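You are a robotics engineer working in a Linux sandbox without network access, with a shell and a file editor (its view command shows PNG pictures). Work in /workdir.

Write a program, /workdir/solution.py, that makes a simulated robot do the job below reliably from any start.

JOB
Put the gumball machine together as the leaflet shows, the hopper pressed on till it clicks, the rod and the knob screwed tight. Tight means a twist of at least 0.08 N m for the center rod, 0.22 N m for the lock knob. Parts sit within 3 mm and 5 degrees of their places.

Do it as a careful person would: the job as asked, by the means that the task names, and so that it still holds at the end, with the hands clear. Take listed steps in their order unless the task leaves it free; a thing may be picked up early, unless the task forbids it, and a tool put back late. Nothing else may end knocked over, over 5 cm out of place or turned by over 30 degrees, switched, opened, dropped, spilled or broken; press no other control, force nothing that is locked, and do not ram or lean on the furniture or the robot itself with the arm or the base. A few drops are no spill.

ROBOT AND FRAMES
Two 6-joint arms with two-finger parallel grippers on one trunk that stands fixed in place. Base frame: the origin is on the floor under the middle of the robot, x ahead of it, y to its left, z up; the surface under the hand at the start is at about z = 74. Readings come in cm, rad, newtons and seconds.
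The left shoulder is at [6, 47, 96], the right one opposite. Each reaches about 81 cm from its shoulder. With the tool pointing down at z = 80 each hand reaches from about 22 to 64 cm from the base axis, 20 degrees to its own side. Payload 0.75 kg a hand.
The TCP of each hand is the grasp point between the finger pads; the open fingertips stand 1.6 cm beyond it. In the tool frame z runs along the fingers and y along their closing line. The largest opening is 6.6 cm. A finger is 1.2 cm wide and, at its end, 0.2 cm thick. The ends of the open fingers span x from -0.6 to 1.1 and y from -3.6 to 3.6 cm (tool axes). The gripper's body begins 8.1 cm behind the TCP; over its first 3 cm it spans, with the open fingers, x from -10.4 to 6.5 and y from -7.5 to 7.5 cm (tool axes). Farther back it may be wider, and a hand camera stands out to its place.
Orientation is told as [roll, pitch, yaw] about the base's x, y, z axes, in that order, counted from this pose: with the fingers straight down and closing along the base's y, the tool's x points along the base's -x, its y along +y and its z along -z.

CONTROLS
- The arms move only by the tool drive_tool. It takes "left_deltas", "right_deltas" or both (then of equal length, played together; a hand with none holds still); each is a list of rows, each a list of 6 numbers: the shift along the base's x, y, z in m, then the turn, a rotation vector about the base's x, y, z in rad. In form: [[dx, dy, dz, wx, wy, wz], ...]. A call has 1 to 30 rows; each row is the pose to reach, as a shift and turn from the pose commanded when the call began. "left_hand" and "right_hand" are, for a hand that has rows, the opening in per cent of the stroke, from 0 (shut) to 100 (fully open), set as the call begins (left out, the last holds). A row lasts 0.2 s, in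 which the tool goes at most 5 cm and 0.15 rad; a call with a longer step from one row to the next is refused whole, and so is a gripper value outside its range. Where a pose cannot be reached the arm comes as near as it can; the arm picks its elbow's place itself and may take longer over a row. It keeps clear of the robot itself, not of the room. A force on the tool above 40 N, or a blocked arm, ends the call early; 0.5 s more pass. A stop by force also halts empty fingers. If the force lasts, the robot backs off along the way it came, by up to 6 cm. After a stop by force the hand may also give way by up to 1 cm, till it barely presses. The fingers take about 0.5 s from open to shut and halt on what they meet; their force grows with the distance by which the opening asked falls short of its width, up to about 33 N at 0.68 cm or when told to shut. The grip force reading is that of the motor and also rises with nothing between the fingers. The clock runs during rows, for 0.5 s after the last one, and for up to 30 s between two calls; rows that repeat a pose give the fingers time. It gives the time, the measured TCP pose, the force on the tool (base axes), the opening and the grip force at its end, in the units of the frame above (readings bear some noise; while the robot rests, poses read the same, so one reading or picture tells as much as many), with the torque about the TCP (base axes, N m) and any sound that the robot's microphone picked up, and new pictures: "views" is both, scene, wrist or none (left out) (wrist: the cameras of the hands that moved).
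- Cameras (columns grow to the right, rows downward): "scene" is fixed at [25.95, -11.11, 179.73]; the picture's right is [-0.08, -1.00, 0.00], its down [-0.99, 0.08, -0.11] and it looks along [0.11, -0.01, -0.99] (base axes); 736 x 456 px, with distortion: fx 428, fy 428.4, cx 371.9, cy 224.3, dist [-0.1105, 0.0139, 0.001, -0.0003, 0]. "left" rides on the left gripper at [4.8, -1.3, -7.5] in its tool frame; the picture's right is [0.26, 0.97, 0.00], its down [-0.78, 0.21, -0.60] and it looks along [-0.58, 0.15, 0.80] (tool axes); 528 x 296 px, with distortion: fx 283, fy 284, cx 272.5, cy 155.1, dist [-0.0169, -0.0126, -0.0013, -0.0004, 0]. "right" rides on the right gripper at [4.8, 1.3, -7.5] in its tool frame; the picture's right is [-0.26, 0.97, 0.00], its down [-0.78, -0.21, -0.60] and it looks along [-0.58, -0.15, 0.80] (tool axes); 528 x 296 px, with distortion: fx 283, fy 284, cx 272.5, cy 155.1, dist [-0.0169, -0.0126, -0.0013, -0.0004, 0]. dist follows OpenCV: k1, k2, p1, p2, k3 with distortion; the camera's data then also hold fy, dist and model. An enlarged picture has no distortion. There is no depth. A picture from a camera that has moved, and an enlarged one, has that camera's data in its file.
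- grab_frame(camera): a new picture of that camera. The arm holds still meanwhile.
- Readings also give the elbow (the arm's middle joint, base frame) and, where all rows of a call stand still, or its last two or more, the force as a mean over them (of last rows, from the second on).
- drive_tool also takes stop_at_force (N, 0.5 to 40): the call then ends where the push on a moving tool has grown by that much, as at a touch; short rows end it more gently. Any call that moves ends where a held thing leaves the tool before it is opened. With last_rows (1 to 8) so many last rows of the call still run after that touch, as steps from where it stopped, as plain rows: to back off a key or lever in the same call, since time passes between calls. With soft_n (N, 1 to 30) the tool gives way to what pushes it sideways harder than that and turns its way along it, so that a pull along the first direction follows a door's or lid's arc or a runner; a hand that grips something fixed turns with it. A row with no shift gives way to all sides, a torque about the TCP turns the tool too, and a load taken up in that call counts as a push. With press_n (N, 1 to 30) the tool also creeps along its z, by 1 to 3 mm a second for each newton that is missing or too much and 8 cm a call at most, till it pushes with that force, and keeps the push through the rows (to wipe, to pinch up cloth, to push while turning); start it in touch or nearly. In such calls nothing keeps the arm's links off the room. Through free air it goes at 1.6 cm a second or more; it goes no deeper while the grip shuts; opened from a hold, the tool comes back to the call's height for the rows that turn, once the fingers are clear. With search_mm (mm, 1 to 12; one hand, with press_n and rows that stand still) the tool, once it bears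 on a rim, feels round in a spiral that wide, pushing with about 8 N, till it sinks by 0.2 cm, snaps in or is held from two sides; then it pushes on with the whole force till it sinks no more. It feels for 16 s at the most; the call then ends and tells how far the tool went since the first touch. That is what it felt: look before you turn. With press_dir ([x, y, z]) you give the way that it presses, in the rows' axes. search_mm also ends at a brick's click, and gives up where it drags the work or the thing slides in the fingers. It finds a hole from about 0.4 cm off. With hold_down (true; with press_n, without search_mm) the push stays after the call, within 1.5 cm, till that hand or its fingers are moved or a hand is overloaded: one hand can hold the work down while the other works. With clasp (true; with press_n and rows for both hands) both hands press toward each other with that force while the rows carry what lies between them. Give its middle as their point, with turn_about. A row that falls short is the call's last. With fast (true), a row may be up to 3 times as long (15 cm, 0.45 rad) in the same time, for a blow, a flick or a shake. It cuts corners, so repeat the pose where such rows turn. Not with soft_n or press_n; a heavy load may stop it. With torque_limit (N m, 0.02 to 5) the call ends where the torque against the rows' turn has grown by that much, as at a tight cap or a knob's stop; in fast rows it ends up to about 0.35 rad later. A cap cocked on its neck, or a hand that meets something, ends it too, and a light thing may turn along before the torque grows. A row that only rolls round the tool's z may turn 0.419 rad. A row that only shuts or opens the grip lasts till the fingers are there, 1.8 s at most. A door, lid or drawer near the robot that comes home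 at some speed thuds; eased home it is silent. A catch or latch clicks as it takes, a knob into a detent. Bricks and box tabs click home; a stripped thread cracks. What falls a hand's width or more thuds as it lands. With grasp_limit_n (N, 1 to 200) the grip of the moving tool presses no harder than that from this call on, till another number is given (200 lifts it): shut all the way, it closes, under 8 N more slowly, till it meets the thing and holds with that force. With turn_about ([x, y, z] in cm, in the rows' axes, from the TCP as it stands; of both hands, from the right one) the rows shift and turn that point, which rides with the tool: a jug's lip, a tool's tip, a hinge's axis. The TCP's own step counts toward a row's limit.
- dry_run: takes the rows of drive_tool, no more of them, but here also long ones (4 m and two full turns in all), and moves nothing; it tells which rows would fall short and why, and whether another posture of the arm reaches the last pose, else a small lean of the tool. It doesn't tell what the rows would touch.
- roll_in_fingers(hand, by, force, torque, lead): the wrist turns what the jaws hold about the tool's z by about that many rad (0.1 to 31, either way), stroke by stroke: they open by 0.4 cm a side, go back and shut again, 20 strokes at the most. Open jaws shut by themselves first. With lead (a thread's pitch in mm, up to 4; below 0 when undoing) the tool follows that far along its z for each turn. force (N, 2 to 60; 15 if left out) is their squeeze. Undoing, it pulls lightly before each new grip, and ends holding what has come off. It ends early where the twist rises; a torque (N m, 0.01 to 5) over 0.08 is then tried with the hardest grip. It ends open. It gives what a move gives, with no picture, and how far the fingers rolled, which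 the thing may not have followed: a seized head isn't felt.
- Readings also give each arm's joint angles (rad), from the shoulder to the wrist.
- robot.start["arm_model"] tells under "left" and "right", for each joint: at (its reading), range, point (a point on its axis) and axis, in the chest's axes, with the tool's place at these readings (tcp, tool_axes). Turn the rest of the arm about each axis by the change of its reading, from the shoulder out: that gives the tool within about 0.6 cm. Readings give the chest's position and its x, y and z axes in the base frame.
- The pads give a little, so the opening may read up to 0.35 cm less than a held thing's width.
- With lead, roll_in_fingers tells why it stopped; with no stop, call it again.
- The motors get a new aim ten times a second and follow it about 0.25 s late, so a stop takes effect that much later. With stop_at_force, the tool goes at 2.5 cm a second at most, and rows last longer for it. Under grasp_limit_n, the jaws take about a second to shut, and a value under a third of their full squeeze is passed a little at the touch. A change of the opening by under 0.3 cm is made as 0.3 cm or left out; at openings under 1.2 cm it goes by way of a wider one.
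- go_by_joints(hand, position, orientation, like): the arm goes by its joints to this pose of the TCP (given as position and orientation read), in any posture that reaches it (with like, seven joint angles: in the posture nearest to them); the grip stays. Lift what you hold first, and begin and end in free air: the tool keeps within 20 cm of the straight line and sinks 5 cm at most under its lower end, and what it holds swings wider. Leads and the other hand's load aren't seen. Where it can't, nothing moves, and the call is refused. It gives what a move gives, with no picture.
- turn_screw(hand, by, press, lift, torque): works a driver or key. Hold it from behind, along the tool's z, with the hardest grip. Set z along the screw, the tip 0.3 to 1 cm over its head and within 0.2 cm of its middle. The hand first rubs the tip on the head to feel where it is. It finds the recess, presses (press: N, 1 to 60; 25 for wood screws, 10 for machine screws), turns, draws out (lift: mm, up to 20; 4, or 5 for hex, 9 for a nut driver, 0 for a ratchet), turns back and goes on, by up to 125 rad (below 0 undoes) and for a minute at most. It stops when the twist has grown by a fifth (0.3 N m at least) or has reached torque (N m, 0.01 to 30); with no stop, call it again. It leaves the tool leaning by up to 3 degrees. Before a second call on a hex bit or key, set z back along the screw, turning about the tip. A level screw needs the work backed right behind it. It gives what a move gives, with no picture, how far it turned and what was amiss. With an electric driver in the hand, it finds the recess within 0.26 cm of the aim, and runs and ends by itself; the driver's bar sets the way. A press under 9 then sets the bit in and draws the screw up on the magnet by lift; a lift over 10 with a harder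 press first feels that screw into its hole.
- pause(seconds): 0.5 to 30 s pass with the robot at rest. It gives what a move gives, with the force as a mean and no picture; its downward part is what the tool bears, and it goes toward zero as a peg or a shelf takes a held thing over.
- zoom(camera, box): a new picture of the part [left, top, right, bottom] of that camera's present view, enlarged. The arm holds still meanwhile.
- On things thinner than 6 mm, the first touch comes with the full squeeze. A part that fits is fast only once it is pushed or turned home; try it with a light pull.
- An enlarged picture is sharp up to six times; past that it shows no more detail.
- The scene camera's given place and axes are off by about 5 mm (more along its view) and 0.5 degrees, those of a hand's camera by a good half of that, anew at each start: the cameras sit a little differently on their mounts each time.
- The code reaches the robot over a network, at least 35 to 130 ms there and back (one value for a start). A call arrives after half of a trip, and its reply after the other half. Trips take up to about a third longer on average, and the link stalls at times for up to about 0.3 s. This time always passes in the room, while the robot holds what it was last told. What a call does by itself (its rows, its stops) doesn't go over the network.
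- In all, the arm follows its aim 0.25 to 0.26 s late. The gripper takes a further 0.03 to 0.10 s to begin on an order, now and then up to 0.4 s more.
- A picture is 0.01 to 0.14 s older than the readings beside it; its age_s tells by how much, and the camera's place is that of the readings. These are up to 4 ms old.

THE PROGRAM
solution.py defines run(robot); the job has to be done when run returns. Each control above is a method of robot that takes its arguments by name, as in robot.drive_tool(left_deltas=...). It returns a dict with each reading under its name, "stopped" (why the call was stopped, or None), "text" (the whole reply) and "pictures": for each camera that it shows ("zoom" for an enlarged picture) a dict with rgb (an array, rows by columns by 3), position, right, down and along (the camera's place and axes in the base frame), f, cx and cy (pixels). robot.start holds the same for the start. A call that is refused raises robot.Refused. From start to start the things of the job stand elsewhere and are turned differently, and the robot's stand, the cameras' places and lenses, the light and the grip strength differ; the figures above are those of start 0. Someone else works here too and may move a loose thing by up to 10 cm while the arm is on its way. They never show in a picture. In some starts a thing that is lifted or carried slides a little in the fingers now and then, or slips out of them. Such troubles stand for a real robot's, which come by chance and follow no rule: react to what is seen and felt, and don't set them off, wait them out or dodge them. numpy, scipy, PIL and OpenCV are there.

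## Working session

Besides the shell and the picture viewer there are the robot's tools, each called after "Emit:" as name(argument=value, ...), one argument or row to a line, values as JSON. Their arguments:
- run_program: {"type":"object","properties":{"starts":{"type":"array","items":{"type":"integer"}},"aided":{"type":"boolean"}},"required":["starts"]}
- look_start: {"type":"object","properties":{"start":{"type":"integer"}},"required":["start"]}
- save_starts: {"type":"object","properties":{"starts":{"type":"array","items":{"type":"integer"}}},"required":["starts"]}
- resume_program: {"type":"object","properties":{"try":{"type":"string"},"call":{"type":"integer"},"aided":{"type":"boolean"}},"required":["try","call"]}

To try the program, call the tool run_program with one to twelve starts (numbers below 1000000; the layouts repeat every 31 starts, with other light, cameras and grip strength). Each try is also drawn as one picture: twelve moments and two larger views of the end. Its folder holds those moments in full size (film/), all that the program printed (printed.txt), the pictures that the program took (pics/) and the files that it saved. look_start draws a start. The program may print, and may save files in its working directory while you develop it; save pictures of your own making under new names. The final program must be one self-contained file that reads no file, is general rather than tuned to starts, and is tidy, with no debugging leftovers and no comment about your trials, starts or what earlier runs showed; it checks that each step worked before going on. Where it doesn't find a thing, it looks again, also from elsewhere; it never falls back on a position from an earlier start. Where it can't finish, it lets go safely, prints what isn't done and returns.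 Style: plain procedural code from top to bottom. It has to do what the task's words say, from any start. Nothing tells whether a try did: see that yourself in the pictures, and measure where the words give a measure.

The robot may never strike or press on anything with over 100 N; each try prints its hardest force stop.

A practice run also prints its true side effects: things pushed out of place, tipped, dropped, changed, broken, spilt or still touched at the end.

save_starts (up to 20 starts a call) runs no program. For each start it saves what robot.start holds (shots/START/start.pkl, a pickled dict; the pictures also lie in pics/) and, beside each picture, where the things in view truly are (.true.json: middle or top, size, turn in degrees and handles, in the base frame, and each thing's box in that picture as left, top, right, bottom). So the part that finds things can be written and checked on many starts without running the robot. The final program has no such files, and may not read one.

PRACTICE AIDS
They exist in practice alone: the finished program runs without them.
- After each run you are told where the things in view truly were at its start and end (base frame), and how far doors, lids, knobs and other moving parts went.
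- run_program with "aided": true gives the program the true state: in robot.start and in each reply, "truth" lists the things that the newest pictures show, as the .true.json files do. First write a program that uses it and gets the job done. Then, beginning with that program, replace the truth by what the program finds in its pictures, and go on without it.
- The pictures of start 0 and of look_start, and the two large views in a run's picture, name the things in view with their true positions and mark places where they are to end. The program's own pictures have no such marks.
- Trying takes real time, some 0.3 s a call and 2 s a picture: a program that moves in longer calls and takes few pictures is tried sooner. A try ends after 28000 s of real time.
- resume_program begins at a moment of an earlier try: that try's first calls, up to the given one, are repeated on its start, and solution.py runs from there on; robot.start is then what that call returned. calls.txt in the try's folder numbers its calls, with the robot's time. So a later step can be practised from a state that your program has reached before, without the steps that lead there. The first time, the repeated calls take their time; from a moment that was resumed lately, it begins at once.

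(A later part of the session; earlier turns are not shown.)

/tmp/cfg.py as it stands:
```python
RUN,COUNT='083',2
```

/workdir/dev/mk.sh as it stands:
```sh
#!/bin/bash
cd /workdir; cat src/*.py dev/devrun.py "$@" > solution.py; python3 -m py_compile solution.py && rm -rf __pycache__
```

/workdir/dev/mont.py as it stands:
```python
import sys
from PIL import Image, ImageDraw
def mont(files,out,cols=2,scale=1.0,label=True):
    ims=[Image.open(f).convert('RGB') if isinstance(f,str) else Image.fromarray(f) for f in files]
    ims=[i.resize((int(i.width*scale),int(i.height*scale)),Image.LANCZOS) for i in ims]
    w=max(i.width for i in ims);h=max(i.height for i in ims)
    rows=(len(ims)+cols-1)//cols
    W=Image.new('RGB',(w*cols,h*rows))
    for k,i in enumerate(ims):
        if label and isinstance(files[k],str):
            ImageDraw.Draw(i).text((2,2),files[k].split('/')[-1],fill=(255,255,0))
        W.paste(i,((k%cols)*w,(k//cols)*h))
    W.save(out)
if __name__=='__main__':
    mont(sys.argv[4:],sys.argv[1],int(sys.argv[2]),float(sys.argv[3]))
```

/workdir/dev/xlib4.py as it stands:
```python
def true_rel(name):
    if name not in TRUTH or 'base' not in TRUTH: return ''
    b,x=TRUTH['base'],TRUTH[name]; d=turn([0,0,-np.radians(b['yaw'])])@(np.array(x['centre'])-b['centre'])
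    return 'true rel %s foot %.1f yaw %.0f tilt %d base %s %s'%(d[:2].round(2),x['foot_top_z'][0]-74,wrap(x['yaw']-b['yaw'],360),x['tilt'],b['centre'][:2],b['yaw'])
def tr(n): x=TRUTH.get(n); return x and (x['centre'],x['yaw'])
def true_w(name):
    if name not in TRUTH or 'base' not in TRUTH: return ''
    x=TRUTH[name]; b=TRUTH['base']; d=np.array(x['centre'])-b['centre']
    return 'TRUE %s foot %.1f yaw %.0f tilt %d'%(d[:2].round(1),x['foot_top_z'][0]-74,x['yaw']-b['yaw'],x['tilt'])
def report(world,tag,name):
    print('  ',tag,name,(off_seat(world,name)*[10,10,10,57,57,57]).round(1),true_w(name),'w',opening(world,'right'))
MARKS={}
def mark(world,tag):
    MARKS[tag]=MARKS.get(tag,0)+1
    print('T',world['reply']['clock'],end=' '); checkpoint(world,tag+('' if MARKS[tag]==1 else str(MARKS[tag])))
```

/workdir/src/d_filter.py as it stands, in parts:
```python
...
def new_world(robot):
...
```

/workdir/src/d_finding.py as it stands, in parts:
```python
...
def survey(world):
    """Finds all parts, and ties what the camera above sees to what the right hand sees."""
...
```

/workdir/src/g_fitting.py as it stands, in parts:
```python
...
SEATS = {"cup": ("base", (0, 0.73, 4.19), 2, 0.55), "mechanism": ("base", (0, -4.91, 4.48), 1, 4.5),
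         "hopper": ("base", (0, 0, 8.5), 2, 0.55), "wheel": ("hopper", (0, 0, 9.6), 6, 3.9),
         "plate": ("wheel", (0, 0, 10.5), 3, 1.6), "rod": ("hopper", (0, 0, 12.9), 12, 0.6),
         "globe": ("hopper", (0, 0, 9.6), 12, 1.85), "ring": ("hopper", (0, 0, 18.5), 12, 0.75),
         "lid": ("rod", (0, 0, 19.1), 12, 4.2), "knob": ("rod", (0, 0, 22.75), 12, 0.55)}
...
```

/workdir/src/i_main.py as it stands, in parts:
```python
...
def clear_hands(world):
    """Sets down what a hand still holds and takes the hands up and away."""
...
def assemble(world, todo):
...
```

Emit:
run_program(
  starts=[1000,1001,1002,1003,1004,1005,1006,1007,1008,1009,1010,1011],
)

```text
start 1000: the program ran to its end; ended at 1887 s after 1095 calls; force stops 0; side effects: none; picture: runs/085_start1000/film.png
truly, at the start (base frame, cm): machine base middle [46.7, -16.3, 78.5], turned -91.0 degrees; coin cup middle [35.6, -6.9, 75.9], turned -178.0 degrees; coin mechanism middle [29.0, 11.3, 76.2], turned -101.0 degrees; candy wheel middle [63.8, -5.4, 75.2], turned -75.0 degrees; brush plate middle [53.9, 8.7, 74.8], turned 17.0 degrees; globe middle [56.4, -44.5, 78.8], turned 139.0 degrees; sealing ring middle [32.3, -23.5, 74.6], turned -44.0 degrees; machine lid middle [39.2, -41.7, 75.5], turned 56.0 degrees; hopper middle [41.8, 9.2, 76.5], turned 164.0 degrees; center rod middle [58.3, -27.5, 79.9], turned 90.0 degrees; lock knob middle [60.8, -13.8, 75.0], turned -14.0 degrees
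truly, at the end (base frame, cm): machine base middle [43.8, -25.4, 78.5], turned -91.0 degrees; coin cup middle [44.6, -25.4, 80.1], turned 89.0 degrees; coin mechanism middle [38.7, -25.3, 80.7], turned -91.0 degrees; candy wheel middle [43.8, -25.4, 84.9], turned -91.0 degrees; brush plate middle [43.9, -25.6, 85.3], turned 29.0 degrees; globe middle [43.8, -25.5, 88.4], turned 171.0 degrees; sealing ring middle [43.9, -25.5, 93.1], turned -107.0 degrees; machine lid middle [43.9, -25.4, 94.6], turned 82.0 degrees; hopper middle [43.8, -25.4, 85.0], turned 89.0 degrees; center rod middle [43.8, -25.3, 91.8], turned 38.0 degrees; lock knob middle [43.8, -25.3, 97.2], turned -113.0 degrees; green lead middle [36.1, -66.5, 74.3]; green plug middle [46.8, -61.3, 74.6], turned -90.0 degrees; green plug middle [46.8, -71.7, 74.6], turned -90.0 degrees; green tray middle [51.6, 44.5, 75.4], turned -90.0 degrees; blue plug middle [46.8, -78.3, 74.6], turned -90.0 degrees
The gumball machine is put together.

start 1001: the program ran to its end; ended at 2148 s after 1240 calls; force stops 0; side effects: none; picture: runs/085_start1001/film.png
truly, at the start (base frame, cm): machine base middle [46.9, -4.6, 78.5], turned -80.0 degrees; coin cup middle [59.8, -9.1, 75.9], turned -154.0 degrees; coin mechanism middle [33.4, 15.7, 76.2], turned 90.0 degrees; candy wheel middle [49.3, -19.5, 75.2], turned 44.0 degrees; brush plate middle [32.2, 6.8, 74.8], turned 143.0 degrees; globe middle [57.4, -38.5, 78.8], turned 159.0 degrees; sealing ring middle [35.3, -19.4, 74.6], turned -99.0 degrees; machine lid middle [34.9, -32.3, 75.5], turned -160.0 degrees; hopper middle [50.8, 13.9, 76.5], turned -143.0 degrees; center rod middle [58.3, -17.5, 79.9], turned 90.0 degrees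; lock knob middle [29.8, -1.0, 75.0], turned -97.0 degrees
truly, at the end (base frame, cm): machine base middle [33.4, -17.9, 78.5], turned -81.0 degrees; coin mechanism middle [28.3, -18.8, 80.7], turned -81.0 degrees; candy wheel middle [33.4, -17.9, 84.9], turned 98.0 degrees; brush plate middle [33.6, -18.2, 85.3], turned 39.0 degrees; globe middle [33.4, -17.9, 88.4], turned 170.0 degrees; sealing ring middle [33.5, -18.0, 93.1], turned -118.0 degrees; machine lid middle [33.5, -17.9, 94.6], turned -59.0 degrees; hopper middle [33.4, -17.9, 85.0], turned -81.0 degrees; center rod middle [33.4, -17.9, 91.8], turned 39.0 degrees; lock knob middle [33.4, -17.9, 97.2], turned 164.0 degrees; green lead middle [36.1, -56.5, 74.3]; blue plug middle [46.8, -68.3, 74.6], turned -90.0 degrees; green plug middle [46.8, -61.7, 74.6], turned -90.0 degrees; green tray middle [51.6, 54.5, 75.4], turned -90.0 degrees; green plug middle [46.8, -51.3, 74.6], turned -90.0 degrees
rod: the rod isn't where it was; trying again
The gumball machine is put together.

start 1002: the program ran to its end; ended at 1945 s after 1098 calls; force stops 0; side effects: none; picture: runs/085_start1002/film.png
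truly, at the start (base frame, cm): machine base middle [46.3, -16.0, 78.5], turned -90.0 degrees; coin cup middle [31.2, -3.5, 75.9], turned -55.0 degrees; coin mechanism middle [62.3, -13.3, 76.2], turned 101.0 degrees; candy wheel middle [46.4, -33.1, 75.2], turned 45.0 degrees; brush plate middle [65.2, 8.8, 74.8], turned 66.0 degrees; globe middle [59.5, -42.2, 78.8], turned -175.0 degrees; sealing ring middle [30.5, -24.2, 74.6], turned -12.0 degrees; machine lid middle [44.1, -46.6, 75.5], turned 150.0 degrees; hopper middle [37.6, 8.8, 76.5], turned -29.0 degrees; center rod middle [58.3, -27.5, 79.9], turned 90.0 degrees; lock knob middle [40.9, -5.4, 75.0], turned 34.0 degrees
truly, at the end (base frame, cm): machine base middle [43.3, -19.6, 78.5], turned -92.0 degrees; coin cup middle [44.1, -19.8, 80.1], turned -91.0 degrees; coin mechanism middle [38.2, -19.5, 80.7], turned -92.0 degrees; brush plate middle [43.1, -19.7, 85.3], turned -92.0 degrees; globe middle [43.5, -19.7, 88.4], turned -113.0 degrees; sealing ring middle [43.5, -19.7, 93.1], turned -107.0 degrees; machine lid middle [43.4, -19.7, 94.6], turned 178.0 degrees; hopper middle [43.3, -19.6, 85.0], turned -92.0 degrees; center rod middle [43.3, -19.6, 91.8], turned 57.0 degrees; lock knob middle [43.3, -19.6, 97.2], turned -42.0 degrees; green lead middle [36.1, -66.5, 74.3]; green plug middle [46.8, -61.3, 74.6], turned -90.0 degrees; green plug middle [46.8, -71.7, 74.6], turned -90.0 degrees; green tray middle [51.6, 44.5, 75.4], turned -90.0 degrees; blue plug middle [46.8, -78.3, 74.6], turned -90.0 degrees
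The gumball machine is put together.

start 1003: the program ran to its end; ended at 2050 s after 1177 calls; force stops 0; side effects: none; picture: runs/085_start1003/film.png
truly, at the start (base frame, cm): machine base middle [50.5, 14.8, 78.5], turned -102.0 degrees; coin cup middle [51.2, -2.6, 75.9], turned 115.0 degrees; coin mechanism middle [42.3, 0.6, 76.2], turned -80.0 degrees; candy wheel middle [27.7, 7.1, 75.2], turned 23.0 degrees; brush plate middle [51.1, 30.0, 74.8], turned -34.0 degrees; globe middle [58.4, -27.7, 78.8], turned -49.0 degrees; sealing ring middle [30.1, -14.4, 74.6], turned 129.0 degrees; machine lid middle [35.6, -33.4, 75.5], turned 22.0 degrees; hopper middle [34.7, 22.9, 76.5], turned 6.0 degrees; center rod middle [58.3, -7.5, 79.9], turned 90.0 degrees; lock knob middle [39.0, 9.1, 75.0], turned -87.0 degrees; green tray middle [51.6, 64.5, 75.4], turned -90.0 degrees; green plug middle [46.7, -41.3, 74.6], turned -90.0 degrees; price flag middle [68.8, 59.0, 78.8], turned -90.0 degrees; green lead middle [36.0, -46.5, 74.3]
truly, at the end (base frame, cm): machine base middle [42.0, -16.2, 78.5], turned -99.0 degrees; coin mechanism middle [37.0, -15.4, 80.7], turned -99.0 degrees; candy wheel middle [42.1, -16.2, 84.9], turned -39.0 degrees; brush plate middle [41.9, -16.2, 85.3], turned -99.0 degrees; globe middle [42.1, -16.2, 88.4], turned -3.0 degrees; sealing ring middle [42.2, -16.2, 93.1], turned 89.0 degrees; machine lid middle [42.1, -16.2, 94.6], turned 43.0 degrees; hopper middle [42.0, -16.2, 85.0], turned -99.0 degrees; center rod middle [42.0, -16.2, 91.8], turned 52.0 degrees; lock knob middle [42.0, -16.2, 97.2], turned 70.0 degrees; green lead middle [36.0, -46.5, 74.3]; blue plug middle [46.8,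 -58.3, 74.6], turned -90.0 degrees; green plug middle [46.7, -51.7, 74.6], turned -90.0 degrees; green tray middle [51.6, 64.5, 75.4], turned -90.0 degrees; green plug middle [46.7, -41.3, 74.6], turned -90.0 degrees
The gumball machine is put together.

start 1004: the program ran to its end; ended at 2084 s after 1145 calls; force stops 0; side effects: none; picture: runs/085_start1004/film.png
truly, at the start (base frame, cm): machine base middle [45.7, -14.2, 78.5], turned -95.0 degrees; coin cup middle [31.3, -17.3, 75.9], turned 142.0 degrees; coin mechanism middle [33.5, 8.8, 76.2], turned 19.0 degrees; candy wheel middle [58.2, -0.6, 75.2], turned -72.0 degrees; brush plate middle [60.2, -13.7, 74.8], turned 105.0 degrees; globe middle [49.8, -50.2, 78.8], turned 140.0 degrees; sealing ring middle [29.5, -32.7, 74.6], turned 118.0 degrees; machine lid middle [45.7, -30.9, 75.5], turned 94.0 degrees; hopper middle [64.0, 17.9, 76.5], turned -134.0 degrees; center rod middle [58.3, -27.5, 79.9], turned 90.0 degrees; lock knob middle [34.0, -4.9, 75.0], turned 137.0 degrees
truly, at the end (base frame, cm): machine base middle [42.7, -17.9, 78.5], turned -97.0 degrees; coin mechanism middle [37.5, -17.3, 80.6], turned -96.0 degrees; candy wheel middle [42.7, -17.9, 84.9], turned -95.0 degrees; brush plate middle [42.8, -18.2, 85.3], turned 24.0 degrees; globe middle [42.7, -18.0, 88.4], turned 166.0 degrees; sealing ring middle [42.8, -18.0, 93.1], turned 110.0 degrees; machine lid middle [42.7, -18.0, 94.6], turned 62.0 degrees; hopper middle [42.7, -17.9, 85.0], turned 84.0 degrees; center rod middle [42.7, -17.9, 91.8], turned 113.0 degrees; lock knob middle [42.7, -17.9, 97.2], turned -26.0 degrees; green lead middle [36.1, -66.5, 74.3]; green plug middle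 [46.8, -61.3, 74.6], turned -90.0 degrees; green plug middle [46.8, -71.7, 74.6], turned -90.0 degrees; green tray middle [51.6, 44.5, 75.4], turned -90.0 degrees; blue plug middle [46.8, -78.3, 74.6], turned -90.0 degrees
ring: the ring isn't where it was; trying again
The gumball machine is put together.

start 1005: the program ran to its end; ended at 2510 s after 1431 calls; force stops 0; side effects: none; picture: runs/085_start1005/film.png
truly, at the start (base frame, cm): machine base middle [53.2, -13.6, 78.5], turned -86.0 degrees; coin cup middle [50.1, 13.5, 75.9], turned 56.0 degrees; coin mechanism middle [30.6, 13.9, 76.2], turned 9.0 degrees; candy wheel middle [35.8, -10.1, 75.2], turned 79.0 degrees; brush plate middle [52.5, 3.9, 74.8], turned -111.0 degrees; globe middle [51.2, -46.5, 78.8], turned -148.0 degrees; sealing ring middle [26.2, -22.9, 74.6], turned -44.0 degrees; machine lid middle [33.8, -38.0, 75.5], turned 124.0 degrees; hopper middle [36.2, 2.9, 76.5], turned 163.0 degrees; center rod middle [53.3, -27.5, 79.9], turned 90.0 degrees; lock knob middle [36.6, -22.9, 75.0], turned 148.0 degrees
truly, at the end (base frame, cm): machine base middle [46.1, -16.8, 78.5], turned -89.0 degrees; coin cup middle [46.9, -16.9, 80.1], turned -89.0 degrees; coin mechanism middle [41.0, -16.9, 80.7], turned -89.0 degrees; candy wheel middle [46.1, -16.9, 84.9], turned 30.0 degrees; brush plate middle [45.9, -16.9, 85.3], turned -90.0 degrees; globe middle [46.1, -16.8, 88.4], turned -116.0 degrees; sealing ring middle [46.2, -16.8, 93.1], turned -13.0 degrees; machine lid middle [46.1, -16.9, 94.6], turned 122.0 degrees; hopper middle [46.1, -16.8, 85.0], turned 90.0 degrees; center rod middle [46.1, -16.8, 91.8], turned 0.0 degrees; lock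 knob middle [46.1, -16.8, 97.2], turned 164.0 degrees; green lead middle [31.0, -66.5, 74.3]; green plug middle [41.7, -61.3, 74.6], turned -90.0 degrees; green plug middle [41.7, -71.7, 74.6], turned -90.0 degrees; blue plug middle [41.8, -78.3, 74.6], turned -90.0 degrees; green tray middle [46.6, 44.5, 75.4], turned -90.0 degrees
cup: the cup isn't where it was; trying again
cup: the cup can't be brought within reach; trying again
The gumball machine is put together.

start 1006: the program ran to its end; ended at 2088 s after 1197 calls; force stops 1, the hardest at 40 N; side effects: none; picture: runs/085_start1006/film.png
truly, at the start (base frame, cm): machine base middle [49.7, -16.0, 78.5], turned 4.0 degrees; coin cup middle [30.2, -5.4, 75.9], turned -166.0 degrees; coin mechanism middle [56.0, 12.8, 76.2], turned 172.0 degrees; candy wheel middle [54.6, -3.0, 75.2], turned -179.0 degrees; brush plate middle [30.8, 8.3, 74.8], turned -119.0 degrees; globe middle [49.1, -42.7, 78.8], turned -112.0 degrees; sealing ring middle [31.7, -25.1, 74.6], turned 46.0 degrees; machine lid middle [30.2, -42.9, 75.5], turned 48.0 degrees; hopper middle [42.7, 6.2, 76.5], turned -9.0 degrees; center rod middle [53.3, -27.5, 79.9], turned 90.0 degrees; lock knob middle [41.2, -4.2, 75.0], turned 20.0 degrees
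truly, at the end (base frame, cm): machine base middle [30.3, -16.5, 78.5], turned 8.0 degrees; coin mechanism middle [31.1, -21.6, 80.7], turned 8.0 degrees; brush plate middle [30.0, -16.4, 85.3], turned -112.0 degrees; globe middle [30.4, -16.6, 88.4], turned -114.0 degrees; sealing ring middle [30.4, -16.5, 93.1], turned 54.0 degrees; machine lid middle [30.4, -16.5, 94.6], turned 53.0 degrees; hopper middle [30.3, -16.5, 85.0], turned 8.0 degrees; center rod middle [30.3, -16.5, 91.8], turned 37.0 degrees; lock knob middle [30.3, -16.5, 97.2], turned -84.0 degrees; green lead middle [31.0, -66.5, 74.3]; green plug middle [41.7, -61.3, 74.6], turned -90.0 degrees; green plug middle [41.7, -71.7, 74.6], turned -90.0 degrees; green tray middle [46.6, 44.5, 75.4], turned -90.0 degrees; blue plug middle [41.8, -78.3, 74.6], turned -90.0 degrees
cup: the right hand was stopped on its way; trying again
cup: the machine isn't where it was; trying again
mechanism: the mechanism isn't where it was; trying again
mechanism: the mechanism isn't where it was; trying again
globe: the globe slipped out of the fingers; trying again
The gumball machine is put together.

start 1007: the program ran to its end; ended at 2191 s after 1255 calls; force stops 0; side effects: none; picture: runs/085_start1007/film.png
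truly, at the start (base frame, cm): machine base middle [43.1, -2.2, 78.5], turned -91.0 degrees; coin cup middle [30.3, 13.2, 75.9], turned -75.0 degrees; coin mechanism middle [53.2, 23.9, 76.2], turned -67.0 degrees; candy wheel middle [48.6, 12.0, 75.2], turned -124.0 degrees; brush plate middle [56.9, 1.0, 74.8], turned 140.0 degrees; globe middle [58.4, -30.3, 78.8], turned -39.0 degrees; sealing ring middle [28.4, -6.3, 74.6], turned -106.0 degrees; machine lid middle [30.3, -36.6, 75.5], turned -32.0 degrees; hopper middle [38.3, 25.6, 76.5], turned -9.0 degrees; center rod middle [53.3, -12.5, 79.9], turned 90.0 degrees; lock knob middle [46.0, -30.9, 75.0], turned 118.0 degrees
truly, at the end (base frame, cm): machine base middle [38.6, -19.4, 78.5], turned -92.0 degrees; coin cup middle [39.4, -19.4, 80.1], turned -91.0 degrees; coin mechanism middle [33.5, -19.2, 80.7], turned -92.0 degrees; candy wheel middle [38.6, -19.5, 84.9], turned -94.0 degrees; brush plate middle [38.7, -19.2, 85.3], turned 146.0 degrees; globe middle [38.7, -19.5, 88.4], turned -67.0 degrees; sealing ring middle [38.7, -19.5, 93.1], turned -107.0 degrees; machine lid middle [38.7, -19.4, 94.6], turned -32.0 degrees; hopper middle [38.6, -19.4, 85.0], turned -92.0 degrees; center rod middle [38.6, -19.4, 91.8], turned 57.0 degrees; lock knob middle [38.6, -19.4, 97.2], turned 102.0 degrees; green lead middle [31.1, -51.5, 74.3]; green plug middle [41.8, -56.7, 74.6], turned -90.0 degrees; blue plug middle [41.8, -63.3, 74.6], turned -90.0 degrees; green plug middle [41.8, -46.3, 74.6], turned -90.0 degrees; green tray middle [46.6, 59.5, 75.4], turned -90.0 degrees
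cup: the cup isn't where it was; trying again
wheel: the wheel slipped out of the fingers; trying again
The gumball machine is put together.

start 1008: the program ran to its end; ended at 2054 s after 1169 calls; force stops 0; side effects: none; picture: runs/085_start1008/film.png
truly, at the start (base frame, cm): machine base middle [45.2, 5.5, 78.5], turned 111.0 degrees; coin cup middle [63.1, 10.4, 75.9], turned -146.0 degrees; coin mechanism middle [31.7, 25.8, 76.2], turned 109.0 degrees; candy wheel middle [61.4, -0.8, 75.2], turned -82.0 degrees; brush plate middle [64.9, 25.1, 74.8], turned 65.0 degrees; globe middle [63.8, -23.8, 78.8], turned -61.0 degrees; sealing ring middle [37.2, -16.0, 74.6], turned 21.0 degrees; machine lid middle [38.4, -33.8, 75.5], turned 19.0 degrees; hopper middle [46.0, 23.3, 76.5], turned 63.0 degrees; center rod middle [58.3, -12.5, 79.9], turned 90.0 degrees; lock knob middle [28.4, 4.5, 75.0], turned -46.0 degrees; blue plug middle [46.8, -63.3, 74.6], turned -90.0 degrees; green plug middle [46.7, -56.7, 74.6], turned -90.0 degrees; green lead middle [36.0, -51.5, 74.3]; green plug middle [46.7, -46.3, 74.6], turned -90.0 degrees
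truly, at the end (base frame, cm): machine base middle [33.6, -18.8, 78.5], turned 111.0 degrees; coin cup middle [32.9, -19.1, 80.1], turned 110.0 degrees; candy wheel middle [33.6, -18.8, 84.9], turned -131.0 degrees; brush plate middle [33.7, -19.1, 85.3], turned -10.0 degrees; globe middle [33.7, -18.8, 88.4], turned 22.0 degrees; sealing ring middle [33.8, -18.7, 93.1], turned -15.0 degrees; machine lid middle [33.7, -18.8, 94.6], turned 72.0 degrees; hopper middle [33.6, -18.8, 85.0], turned 111.0 degrees; center rod middle [33.6, -18.8, 91.8], turned 110.0 degrees; lock knob middle [33.6, -18.8, 97.2], turned 171.0 degrees; green lead middle [36.0, -51.5, 74.3]; green plug middle [46.7, -56.7, 74.6], turned -90.0 degrees; blue plug middle [46.8, -63.3, 74.6], turned -90.0 degrees; green plug middle [46.7, -46.3, 74.6], turned -90.0 degrees; green tray middle [51.6, 59.5, 75.4], turned -90.0 degrees
The gumball machine is put together.

start 1009: the program ran to its end; ended at 2053 s after 1133 calls; force stops 0; side effects: none; picture: runs/085_start1009/film.png
truly, at the start (base frame, cm): machine base middle [40.9, -9.0, 78.5], turned -105.0 degrees; coin cup middle [46.1, 23.5, 75.9], turned 33.0 degrees; coin mechanism middle [33.7, 24.2, 76.2], turned -17.0 degrees; candy wheel middle [57.2, -8.6, 75.2], turned 137.0 degrees; brush plate middle [58.0, 14.1, 74.8], turned -88.0 degrees; globe middle [47.6, -32.0, 78.8], turned 175.0 degrees; sealing ring middle [29.6, 7.7, 74.6], turned -7.0 degrees; machine lid middle [30.9, -33.7, 75.5], turned -12.0 degrees; hopper middle [45.4, 11.1, 76.5], turned 169.0 degrees; center rod middle [53.3, -17.5, 79.9], turned 90.0 degrees; lock knob middle [54.8, 6.4, 75.0], turned 2.0 degrees; green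 tray middle [46.6, 54.5, 75.4], turned -90.0 degrees
truly, at the end (base frame, cm): machine base middle [37.2, -16.5, 78.5], turned -108.0 degrees; coin cup middle [38.0, -16.8, 80.1], turned -108.0 degrees; coin mechanism middle [32.3, -14.9, 80.7], turned -108.0 degrees; candy wheel middle [37.3, -16.5, 84.9], turned 133.0 degrees; brush plate middle [37.5, -16.4, 85.3], turned 132.0 degrees; globe middle [37.3, -16.6, 88.4], turned -172.0 degrees; sealing ring middle [37.3, -16.6, 93.1], turned -117.0 degrees; machine lid middle [37.3, -16.6, 94.6], turned -4.0 degrees; hopper middle [37.2, -16.5, 85.0], turned 72.0 degrees; center rod middle [37.2, -16.5, 91.8], turned 27.0 degrees; lock knob middle [37.2, -16.5, 97.2], turned -96.0 degrees; green lead middle [31.0, -56.5, 74.3]; green plug middle [41.7, -61.7, 74.6], turned -90.0 degrees; green plug middle [41.7, -51.3, 74.6], turned -90.0 degrees; blue plug middle [41.8, -68.3, 74.6], turned -90.0 degrees; green tray middle [46.6, 54.5, 75.4], turned -90.0 degrees
plate: the plate isn't where it was; trying again
The gumball machine is put together.

start 1010: the program ran to its end; ended at 2133 s after 1231 calls; force stops 0; side effects: none; picture: runs/085_start1010/film.png
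truly, at the start (base frame, cm): machine base middle [45.9, -12.1, 78.5], turned 147.0 degrees; coin cup middle [41.7, 6.1, 75.9], turned 9.0 degrees; coin mechanism middle [40.5, 14.6, 76.2], turned -156.0 degrees; candy wheel middle [64.3, -7.0, 75.2], turned -119.0 degrees; brush plate middle [67.5, 23.5, 74.8], turned 55.0 degrees; globe middle [51.3, -30.2, 78.8], turned 161.0 degrees; sealing ring middle [29.3, -15.8, 74.6], turned 46.0 degrees; machine lid middle [34.8, -40.9, 75.5], turned 54.0 degrees; hopper middle [53.5, 15.8, 76.5], turned 0.0 degrees; center rod middle [58.3, -17.5, 79.9], turned 90.0 degrees; lock knob middle [31.4, 2.7, 75.0], turned -176.0 degrees
truly, at the end (base frame, cm): machine base middle [39.7, -21.5, 78.5], turned 149.0 degrees; coin cup middle [39.4, -22.2, 80.1], turned -31.0 degrees; coin mechanism middle [42.5, -17.1, 80.6], turned 149.0 degrees; candy wheel middle [39.8, -21.5, 84.9], turned -152.0 degrees; brush plate middle [39.8, -21.8, 85.3], turned 29.0 degrees; globe middle [39.8, -21.5, 88.4], turned 161.0 degrees; sealing ring middle [39.9, -21.6, 93.1], turned 14.0 degrees; machine lid middle [39.9, -21.6, 94.6], turned 50.0 degrees; hopper middle [39.7, -21.5, 85.0], turned -31.0 degrees; center rod middle [39.8, -21.5, 91.8], turned 42.0 degrees; lock knob middle [39.8, -21.5, 97.2], turned 46.0 degrees; green lead middle [36.0, -56.5, 74.3]; green plug middle [46.7, -61.7, 74.6], turned -90.0 degrees; green plug middle [46.7, -51.3, 74.6], turned -90.0 degrees; blue plug middle [46.8, -68.3, 74.6], turned -90.0 degrees; green tray middle [51.6, 54.5, 75.4], turned -90.0 degrees
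The gumball machine is put together.

start 1011: the program ran to its end; ended at 2217 s after 1252 calls; force stops 0; side effects: none; picture: runs/085_start1011/film.png
truly, at the start (base frame, cm): machine base middle [46.7, -10.5, 78.5], turned 173.0 degrees; coin cup middle [31.7, -0.7, 75.9], turned 87.0 degrees; coin mechanism middle [31.8, -12.7, 76.2], turned 98.0 degrees; candy wheel middle [64.7, 8.1, 75.2], turned 70.0 degrees; brush plate middle [62.8, -8.8, 74.8], turned -133.0 degrees; globe middle [62.8, -38.7, 78.8], turned 70.0 degrees; sealing ring middle [31.3, -24.2, 74.6], turned -134.0 degrees; machine lid middle [40.6, -37.9, 75.5], turned -70.0 degrees; hopper middle [46.4, 8.2, 76.5], turned -110.0 degrees; center rod middle [58.3, -22.5, 79.9], turned 90.0 degrees; lock knob middle [45.1, -27.5, 75.0], turned -102.0 degrees
truly, at the end (base frame, cm): machine base middle [43.0, -13.2, 78.5], turned 172.0 degrees; coin cup middle [43.0, -14.0, 80.1], turned 172.0 degrees; coin mechanism middle [43.8, -8.1, 80.7], turned 172.0 degrees; candy wheel middle [43.0, -13.2, 84.9], turned -10.0 degrees; brush plate middle [43.1, -13.0, 85.3], turned 172.0 degrees; globe middle [43.1, -13.3, 88.4], turned 153.0 degrees; sealing ring middle [43.2, -13.3, 93.1], turned -113.0 degrees; machine lid middle [43.0, -13.3, 94.6], turned -46.0 degrees; hopper middle [43.0, -13.2, 85.0], turned 172.0 degrees; center rod middle [43.0, -13.2, 91.8], turned 112.0 degrees; lock knob middle [43.0, -13.2, 97.2], turned -36.0 degrees; green lead middle [36.0, -61.5, 74.3]; green plug middle [46.7, -56.3, 74.6], turned -90.0 degrees; green plug middle [46.7, -66.7, 74.6], turned -90.0 degrees; blue plug middle [46.8, -73.3, 74.6], turned -90.0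 degrees; green tray middle [51.6, 49.5, 75.4], turned -90.0 degrees
globe: the globe isn't where it was; trying again
The gumball machine is put together.
```

```bash
cd /workdir; ls runs/085_start1006 | head; ls runs/085_start1006/pics | wc -l; grep -n -i "stopped" runs/085_start1006/calls.txt | head; head -c 600 runs/085_start1006/calls.txt; cat runs/085_start1006/printed.txt
```

```text
calls.txt
film
film.png
pics
printed.txt
solution.py
628
1 4.0 s drive_tool
2 4.8 s go_by_joints
3 8.4 s drive_tool
4 9.2 s go_by_joints
5 9.2 s zoom
6 9.7 s zoom
7 10.2 s zoom
8 12.1 s zoom
9 12.8 s zoom
10 13.3 s zoom
11 14.0 s zoom
12 14.5 s zoom
13 15.2 s zoom
14 16.2 s zoom
15 17.0 s zoom
16 17.6 s zoom
17 18.9 s zoom
18 20.5 s drive_tool
19 20.6 s zoom
20 22.2 s drive_tool
21 22.2 s zoom
22 23.8 s drive_tool
23 25.2 s drive_tool
24 25.2 s zoom
25 26.9 s drive_tool
26 26.9 s zoom
27 28.5 s drive_tool
28 32.3 s drive_tool
29 32.3 s zoom
30 32.5 s zoom
31 36.8 s drive_tool
32 37.6 s go_by_joints
33 37.6 s zoom
34 38.0 s zoom
35 49.8 s drive_tool
cup: the right hand was stopped on its way; trying again
cup: the machine isn't where it was; trying again
mechanism: the mechanism isn't where it was; trying again
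mechanism: the mechanism isn't where it was; trying again
globe: the globe slipped out of the fingers; trying again
The gumball machine is put together.
```

View /workdir/runs/085_start1006/film.png

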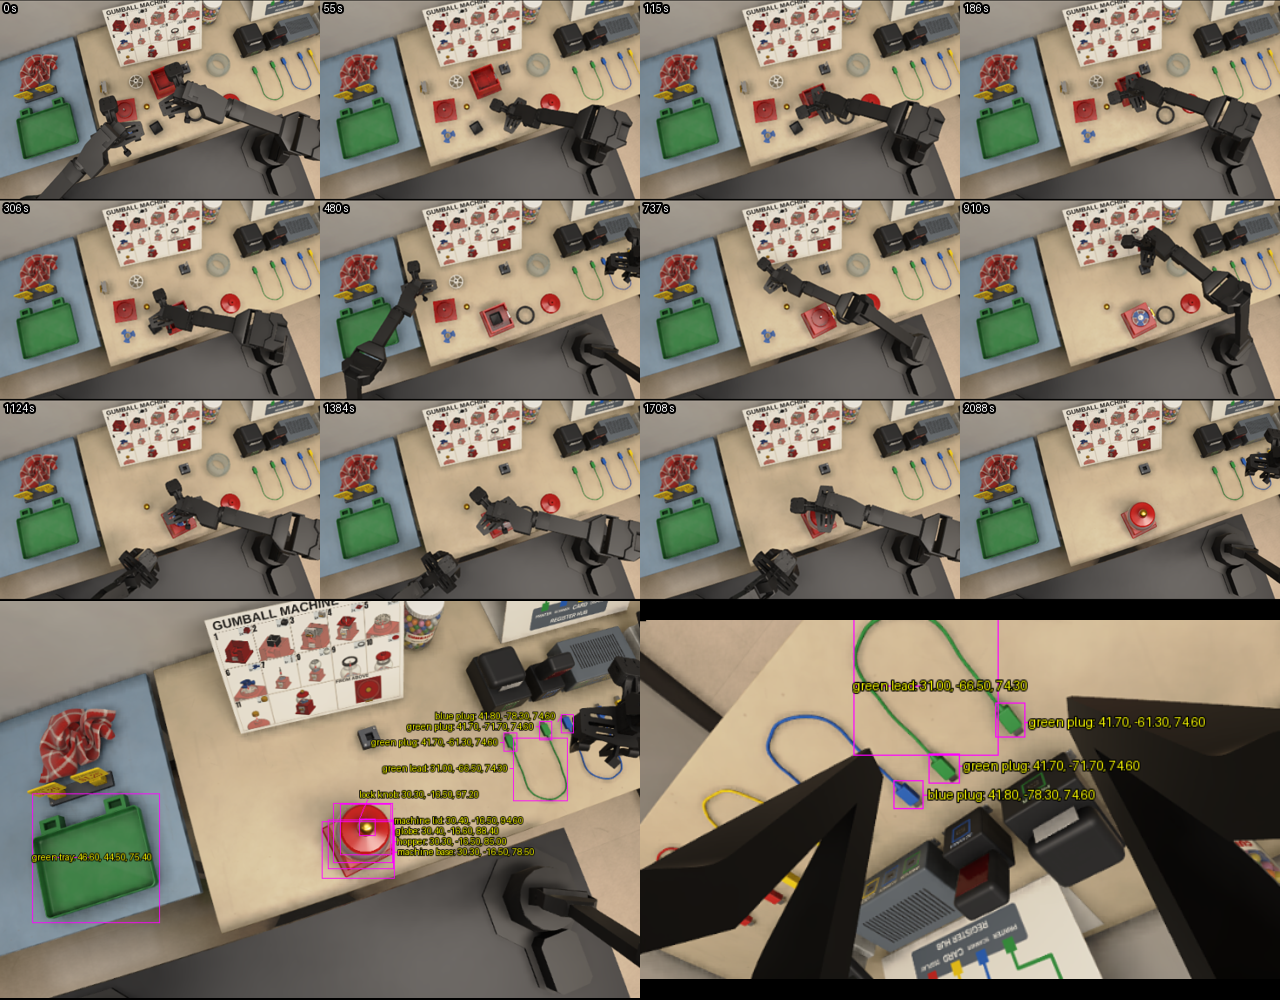

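```bash
cd /workdir; cat > dev/xpart.py <<'E'
def main(robot):
    world=new_world(robot); survey(world); assemble(world,list(SEATS)[:COUNT]); clear_hands(world)
E
echo "COUNT=2" > /tmp/cfg.py; dev/mk.sh dev/xlib4.py dev/xpart.py /tmp/cfg.py
```

```text
(no output)
```

Emit:
run_program(
  starts=[1006,1005],
  aided=true,
)

```text
start 1006: the program ran to its end; ended at 348 s after 233 calls; force stops 0; side effects: none; picture: runs/086_start1006/film.png
truly, at the start (base frame, cm): machine base middle [49.7, -16.0, 78.5], turned 4.0 degrees; coin cup middle [30.2, -5.4, 75.9], turned -166.0 degrees; coin mechanism middle [56.0, 12.8, 76.2], turned 172.0 degrees; candy wheel middle [54.6, -3.0, 75.2], turned -179.0 degrees; brush plate middle [30.8, 8.3, 74.8], turned -119.0 degrees; globe middle [49.1, -42.7, 78.8], turned -112.0 degrees; sealing ring middle [31.7, -25.1, 74.6], turned 46.0 degrees; machine lid middle [30.2, -42.9, 75.5], turned 48.0 degrees; hopper middle [42.7, 6.2, 76.5], turned -9.0 degrees; center rod middle [53.3, -27.5, 79.9], turned 90.0 degrees; lock knob middle [41.2, -4.2, 75.0], turned 20.0 degrees
truly, at the end (base frame, cm): machine base middle [41.0, -18.3, 78.5], turned 3.0 degrees; coin cup middle [40.9, -17.6, 80.1], turned -176.0 degrees; coin mechanism middle [41.3, -23.6, 80.6], turned 3.0 degrees; candy wheel middle [54.6, -3.0, 75.2], turned -179.0 degrees; brush plate middle [30.8, 8.3, 74.8], turned -119.0 degrees; globe middle [49.1, -42.7, 78.8], turned -112.0 degrees; sealing ring middle [28.8, -29.2, 74.6], turned 38.0 degrees; machine lid middle [30.2, -42.9, 75.5], turned 48.0 degrees; hopper middle [42.7, 6.2, 76.5], turned -9.0 degrees; center rod middle [53.3, -27.5, 79.9], turned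 90.0 degrees; lock knob middle [41.2, -4.2, 75.0], turned 20.0 degrees; green lead middle [31.0, -66.5, 74.3]; green plug middle [41.7, -61.3, 74.6], turned -90.0 degrees; green plug middle [41.7, -71.7, 74.6], turned -90.0 degrees; green tray middle [46.6, 44.5, 75.4], turned -90.0 degrees; blue plug middle [41.8, -78.3, 74.6], turned -90.0 degrees

start 1005: the program ran to its end; ended at 481 s after 304 calls; force stops 0; side effects: none; picture: runs/086_start1005/film.png
truly, at the start (base frame, cm): machine base middle [53.2, -13.6, 78.5], turned -86.0 degrees; coin cup middle [50.1, 13.5, 75.9], turned 56.0 degrees; coin mechanism middle [30.6, 13.9, 76.2], turned 9.0 degrees; candy wheel middle [35.8, -10.1, 75.2], turned 79.0 degrees; brush plate middle [52.5, 3.9, 74.8], turned -111.0 degrees; globe middle [51.2, -46.5, 78.8], turned -148.0 degrees; sealing ring middle [26.2, -22.9, 74.6], turned -44.0 degrees; machine lid middle [33.8, -38.0, 75.5], turned 124.0 degrees; hopper middle [36.2, 2.9, 76.5], turned 163.0 degrees; center rod middle [53.3, -27.5, 79.9], turned 90.0 degrees; lock knob middle [36.6, -22.9, 75.0], turned 148.0 degrees
truly, at the end (base frame, cm): machine base middle [46.4, -16.3, 78.5], turned -88.0 degrees; coin cup middle [47.3, -16.4, 80.1], turned 92.0 degrees; coin mechanism middle [41.2, -16.4, 80.7], turned -88.0 degrees; candy wheel middle [31.0, -49.9, 75.2], turned 21.0 degrees; brush plate middle [52.5, 3.9, 74.8], turned -111.0 degrees; globe middle [51.2, -46.5, 78.8], turned -148.0 degrees; sealing ring middle [26.2, -22.9, 74.6], turned -44.0 degrees; machine lid middle [33.8, -38.0, 75.5], turned 124.0 degrees; hopper middle [36.2, 2.9, 76.5], turned 163.0 degrees; center rod middle [53.3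, -27.5, 79.9], turned 90.0 degrees; lock knob middle [36.6, -22.9, 75.0], turned 148.0 degrees; green lead middle [31.0, -66.5, 74.3]; green plug middle [41.7, -61.3, 74.6], turned -90.0 degrees; green plug middle [41.7, -71.7, 74.6], turned -90.0 degrees; blue plug middle [41.8, -78.3, 74.6], turned -90.0 degrees; green tray middle [46.6, 44.5, 75.4], turned -90.0 degrees
```

```bash
cd /workdir; awk '$2>150 && $2<310' runs/085_start1006/calls.txt | awk '{printf "%s:%s:%s ",$1,$2,substr($4,1,2)}'; echo; ls runs/085_start1006/pics | sed -n 60,130p | tr '\n' ' '; cat runs/085_start1006/pics/$(ls runs/085_start1006/pics | grep json | sed -n 40p) | head -c 700
```

```text
92:150.4:dr 93:150.5:zo 94:152.7:dr 95:154.9:dr 96:156.9:dr 97:158.6:dr 98:158.7:zo 99:163.9:dr 100:167.1:dr 101:172.2:dr 102:173.4:dr 103:173.4:zo 104:173.9:zo 105:176.0:dr 106:178.6:dr 107:179.3:go 108:184.3:dr 109:186.1:dr 110:186.8:go 111:188.4:dr 112:193.4:dr 113:196.6:dr 114:196.6:zo 115:199.0:dr 116:200.8:dr 117:202.3:dr 118:204.5:dr 119:209.6:dr 120:211.6:dr 121:212.3:go 122:212.4:zo 123:212.5:zo 124:212.9:zo 125:213.0:zo 126:213.4:zo 127:225.2:dr 128:225.2:zo 129:225.3:zo 130:225.4:zo 131:227.3:dr 132:227.4:zo 133:228.5:dr 134:230.6:dr 135:232.8:dr 136:234.5:dr 137:234.6:zo 138:236.8:dr 139:238.8:dr 140:240.7:dr 141:240.7:zo 142:244.2:dr 143:249.3:dr 144:250.1:dr 145:250.1:zo 146:250.6:zo 147:255.7:dr 148:257.3:dr 149:258.1:go 150:259.6:dr 151:262.6:dr 152:262.7:zo 153:265.1:dr 154:266.9:dr 155:268.4:dr 156:270.4:dr 157:275.4:dr 158:277.3:dr 159:278.1:go 160:278.2:zo 161:278.5:zo 162:288.9:dr 163:288.9:zo 164:289.1:zo 165:292.0:dr 166:292.0:zo 167:293.3:dr 168:295.5:dr 169:297.6:dr 170:297.7:zo 171:299.9:dr 172:301.9:dr 173:306.0:dr 174:307.8:dr 175:309.2:dr 
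061_zoom.png 070_zoom.json 070_zoom.png 071_zoom.json 071_zoom.png 074_zoom.json 074_zoom.png 075_zoom.json 075_zoom.png 077_zoom.json 077_zoom.png 082_zoom.json 082_zoom.png 099_zoom.json 099_zoom.png 1003_zoom.json 1003_zoom.png 1004_zoom.json 1004_zoom.png 1007_zoom.json 1007_zoom.png 1008_zoom.json 1008_zoom.png 1009_zoom.json 1009_zoom.png 100_zoom.json 100_zoom.png 1015_zoom.json 1015_zoom.png 1016_zoom.json 1016_zoom.png 1020_zoom.json 1020_zoom.png 1021_zoom.json 1021_zoom.png 1024_zoom.json 1024_zoom.png 1029_zoom.json 1029_zoom.png 1035_zoom.json 1035_zoom.png 1040_zoom.json 1040_zoom.png 1041_zoom.json 1041_zoom.png 1044_zoom.json 1044_zoom.png 1045_zoom.json 1045_zoom.png 1049_zoom.json 1049_zoom.png 104_zoom.json 104_zoom.png 1050_zoom.json 1050_zoom.png 1052_zoom.json 1052_zoom.png 1053_zoom.json 1053_zoom.png 1059_zoom.json 1059_zoom.png 105_zoom.json 105_zoom.png 1060_zoom.json 1060_zoom.png 1062_zoom.json 1062_zoom.png 1063_zoom.json 1063_zoom.png 1064_zoom.json 1064_zoom.png {"position": [14.1, 6.92, 106.65], "right": [0.7041, 0.6874, -0.178], "down": [0.3618, -0.1317, 0.9229], "along": [0.611, -0.7142, -0.3414], "f": 965.0, "cx": 306.6, "cy": 245.2, "age_s": 0.038}
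```

```bash
cd /workdir; cd runs/085_start1006/pics; ls *.png | sort -n | awk -F_ '$1>=70 && $1<=175' | tr '\n' ' '; cd /workdir; F=$(ls runs/085_start1006/pics/*.png | awk -F/ '{split($4,a,"_"); if(a[1]+0>=74 && a[1]+0<=162) print a[1]+0, $0}' | sort -n | cut -d' ' -f2 | head -30); dev/py dev/mont.py /tmp/a.png 6 0.36 $F
```

```text
070_zoom.png 071_zoom.png 074_zoom.png 075_zoom.png 077_zoom.png 082_zoom.png 099_zoom.png 100_zoom.png 104_zoom.png 105_zoom.png 106_zoom.png 108_zoom.png 113_zoom.png 119_zoom.png 125_zoom.png 126_zoom.png 139_zoom.png 148_zoom.png 149_zoom.png 150_zoom.png 151_zoom.png 152_zoom.png 155_zoom.png 156_zoom.png 157_zoom.png 159_zoom.png 164_zoom.png 169_zoom.png 173_zoom.png 174_zoom.png 
```

View /tmp/a.png

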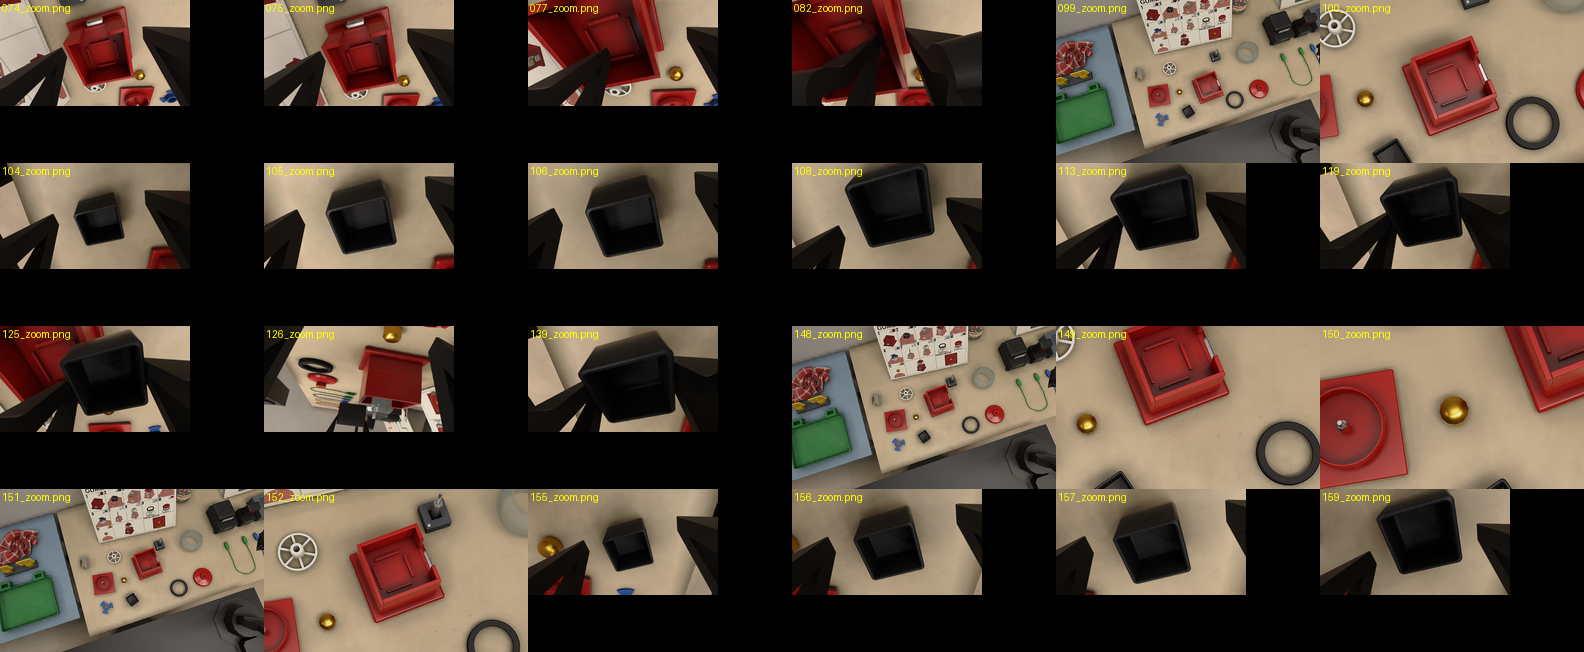

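```bash
cd /workdir; P=runs/085_start1006/pics; ls $P/*.png | sed 's/.*\///' | sort -n | awk -F_ '$1>=160 && $1<=260' | tr '\n' ' '; dev/py dev/mont.py /tmp/a.png 2 1 $P/125_zoom.png $P/126_zoom.png $P/100_zoom.png $P/149_zoom.png; cat $P/125_zoom.json $P/126_zoom.json; grep -n zoom runs/085_start1006/calls.txt | awk -F: '{printf "%s ",$1}' | cut -c1-300
```

```text
164_zoom.png 169_zoom.png 173_zoom.png 174_zoom.png 181_zoom.png 190_zoom.png 191_zoom.png 194_zoom.png 195_zoom.png 197_zoom.png 201_zoom.png 213_right.png 214_zoom.png 221_zoom.png 222_zoom.png 223_zoom.png 225_zoom.png 229_zoom.png 233_zoom.png 238_zoom.png 239_zoom.png 242_zoom.png 243_zoom.png 247_zoom.png 248_zoom.png 255_zoom.png 256_zoom.png 258_zoom.png 259_zoom.png {"position": [37.35, -22.44, 95.57], "right": [-0.9649, 0.2615, 0.0256], "down": [0.2234, 0.7651, 0.6038], "along": [0.1384, 0.5883, -0.7966], "f": 352.1, "cx": 301.7, "cy": 198.5, "age_s": 0.025}{"position": [34.21, 20.55, 89.47], "right": [0.9578, 0.2447, -0.1509], "down": [0.2255, -0.3142, 0.9222], "along": [0.1782, -0.9173, -0.3561], "f": 538.3, "cx": 296.7, "cy": 94.2, "age_s": 0.025}5 6 7 8 9 10 11 12 13 14 15 16 17 19 21 24 26 29 30 33 34 36 37 39 43 49 51 58 59 61 62 64 68 81 82 85 86 87 89 93 98 103 104 114 122 123 124 125 126 128 129 130 132 137 141 145 146 152 160 161 163 164 166 170 182 187 188 189 191 195 199 203 204 207 208 212 213 219 220 222 223 231 232 235 236 237 24
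```

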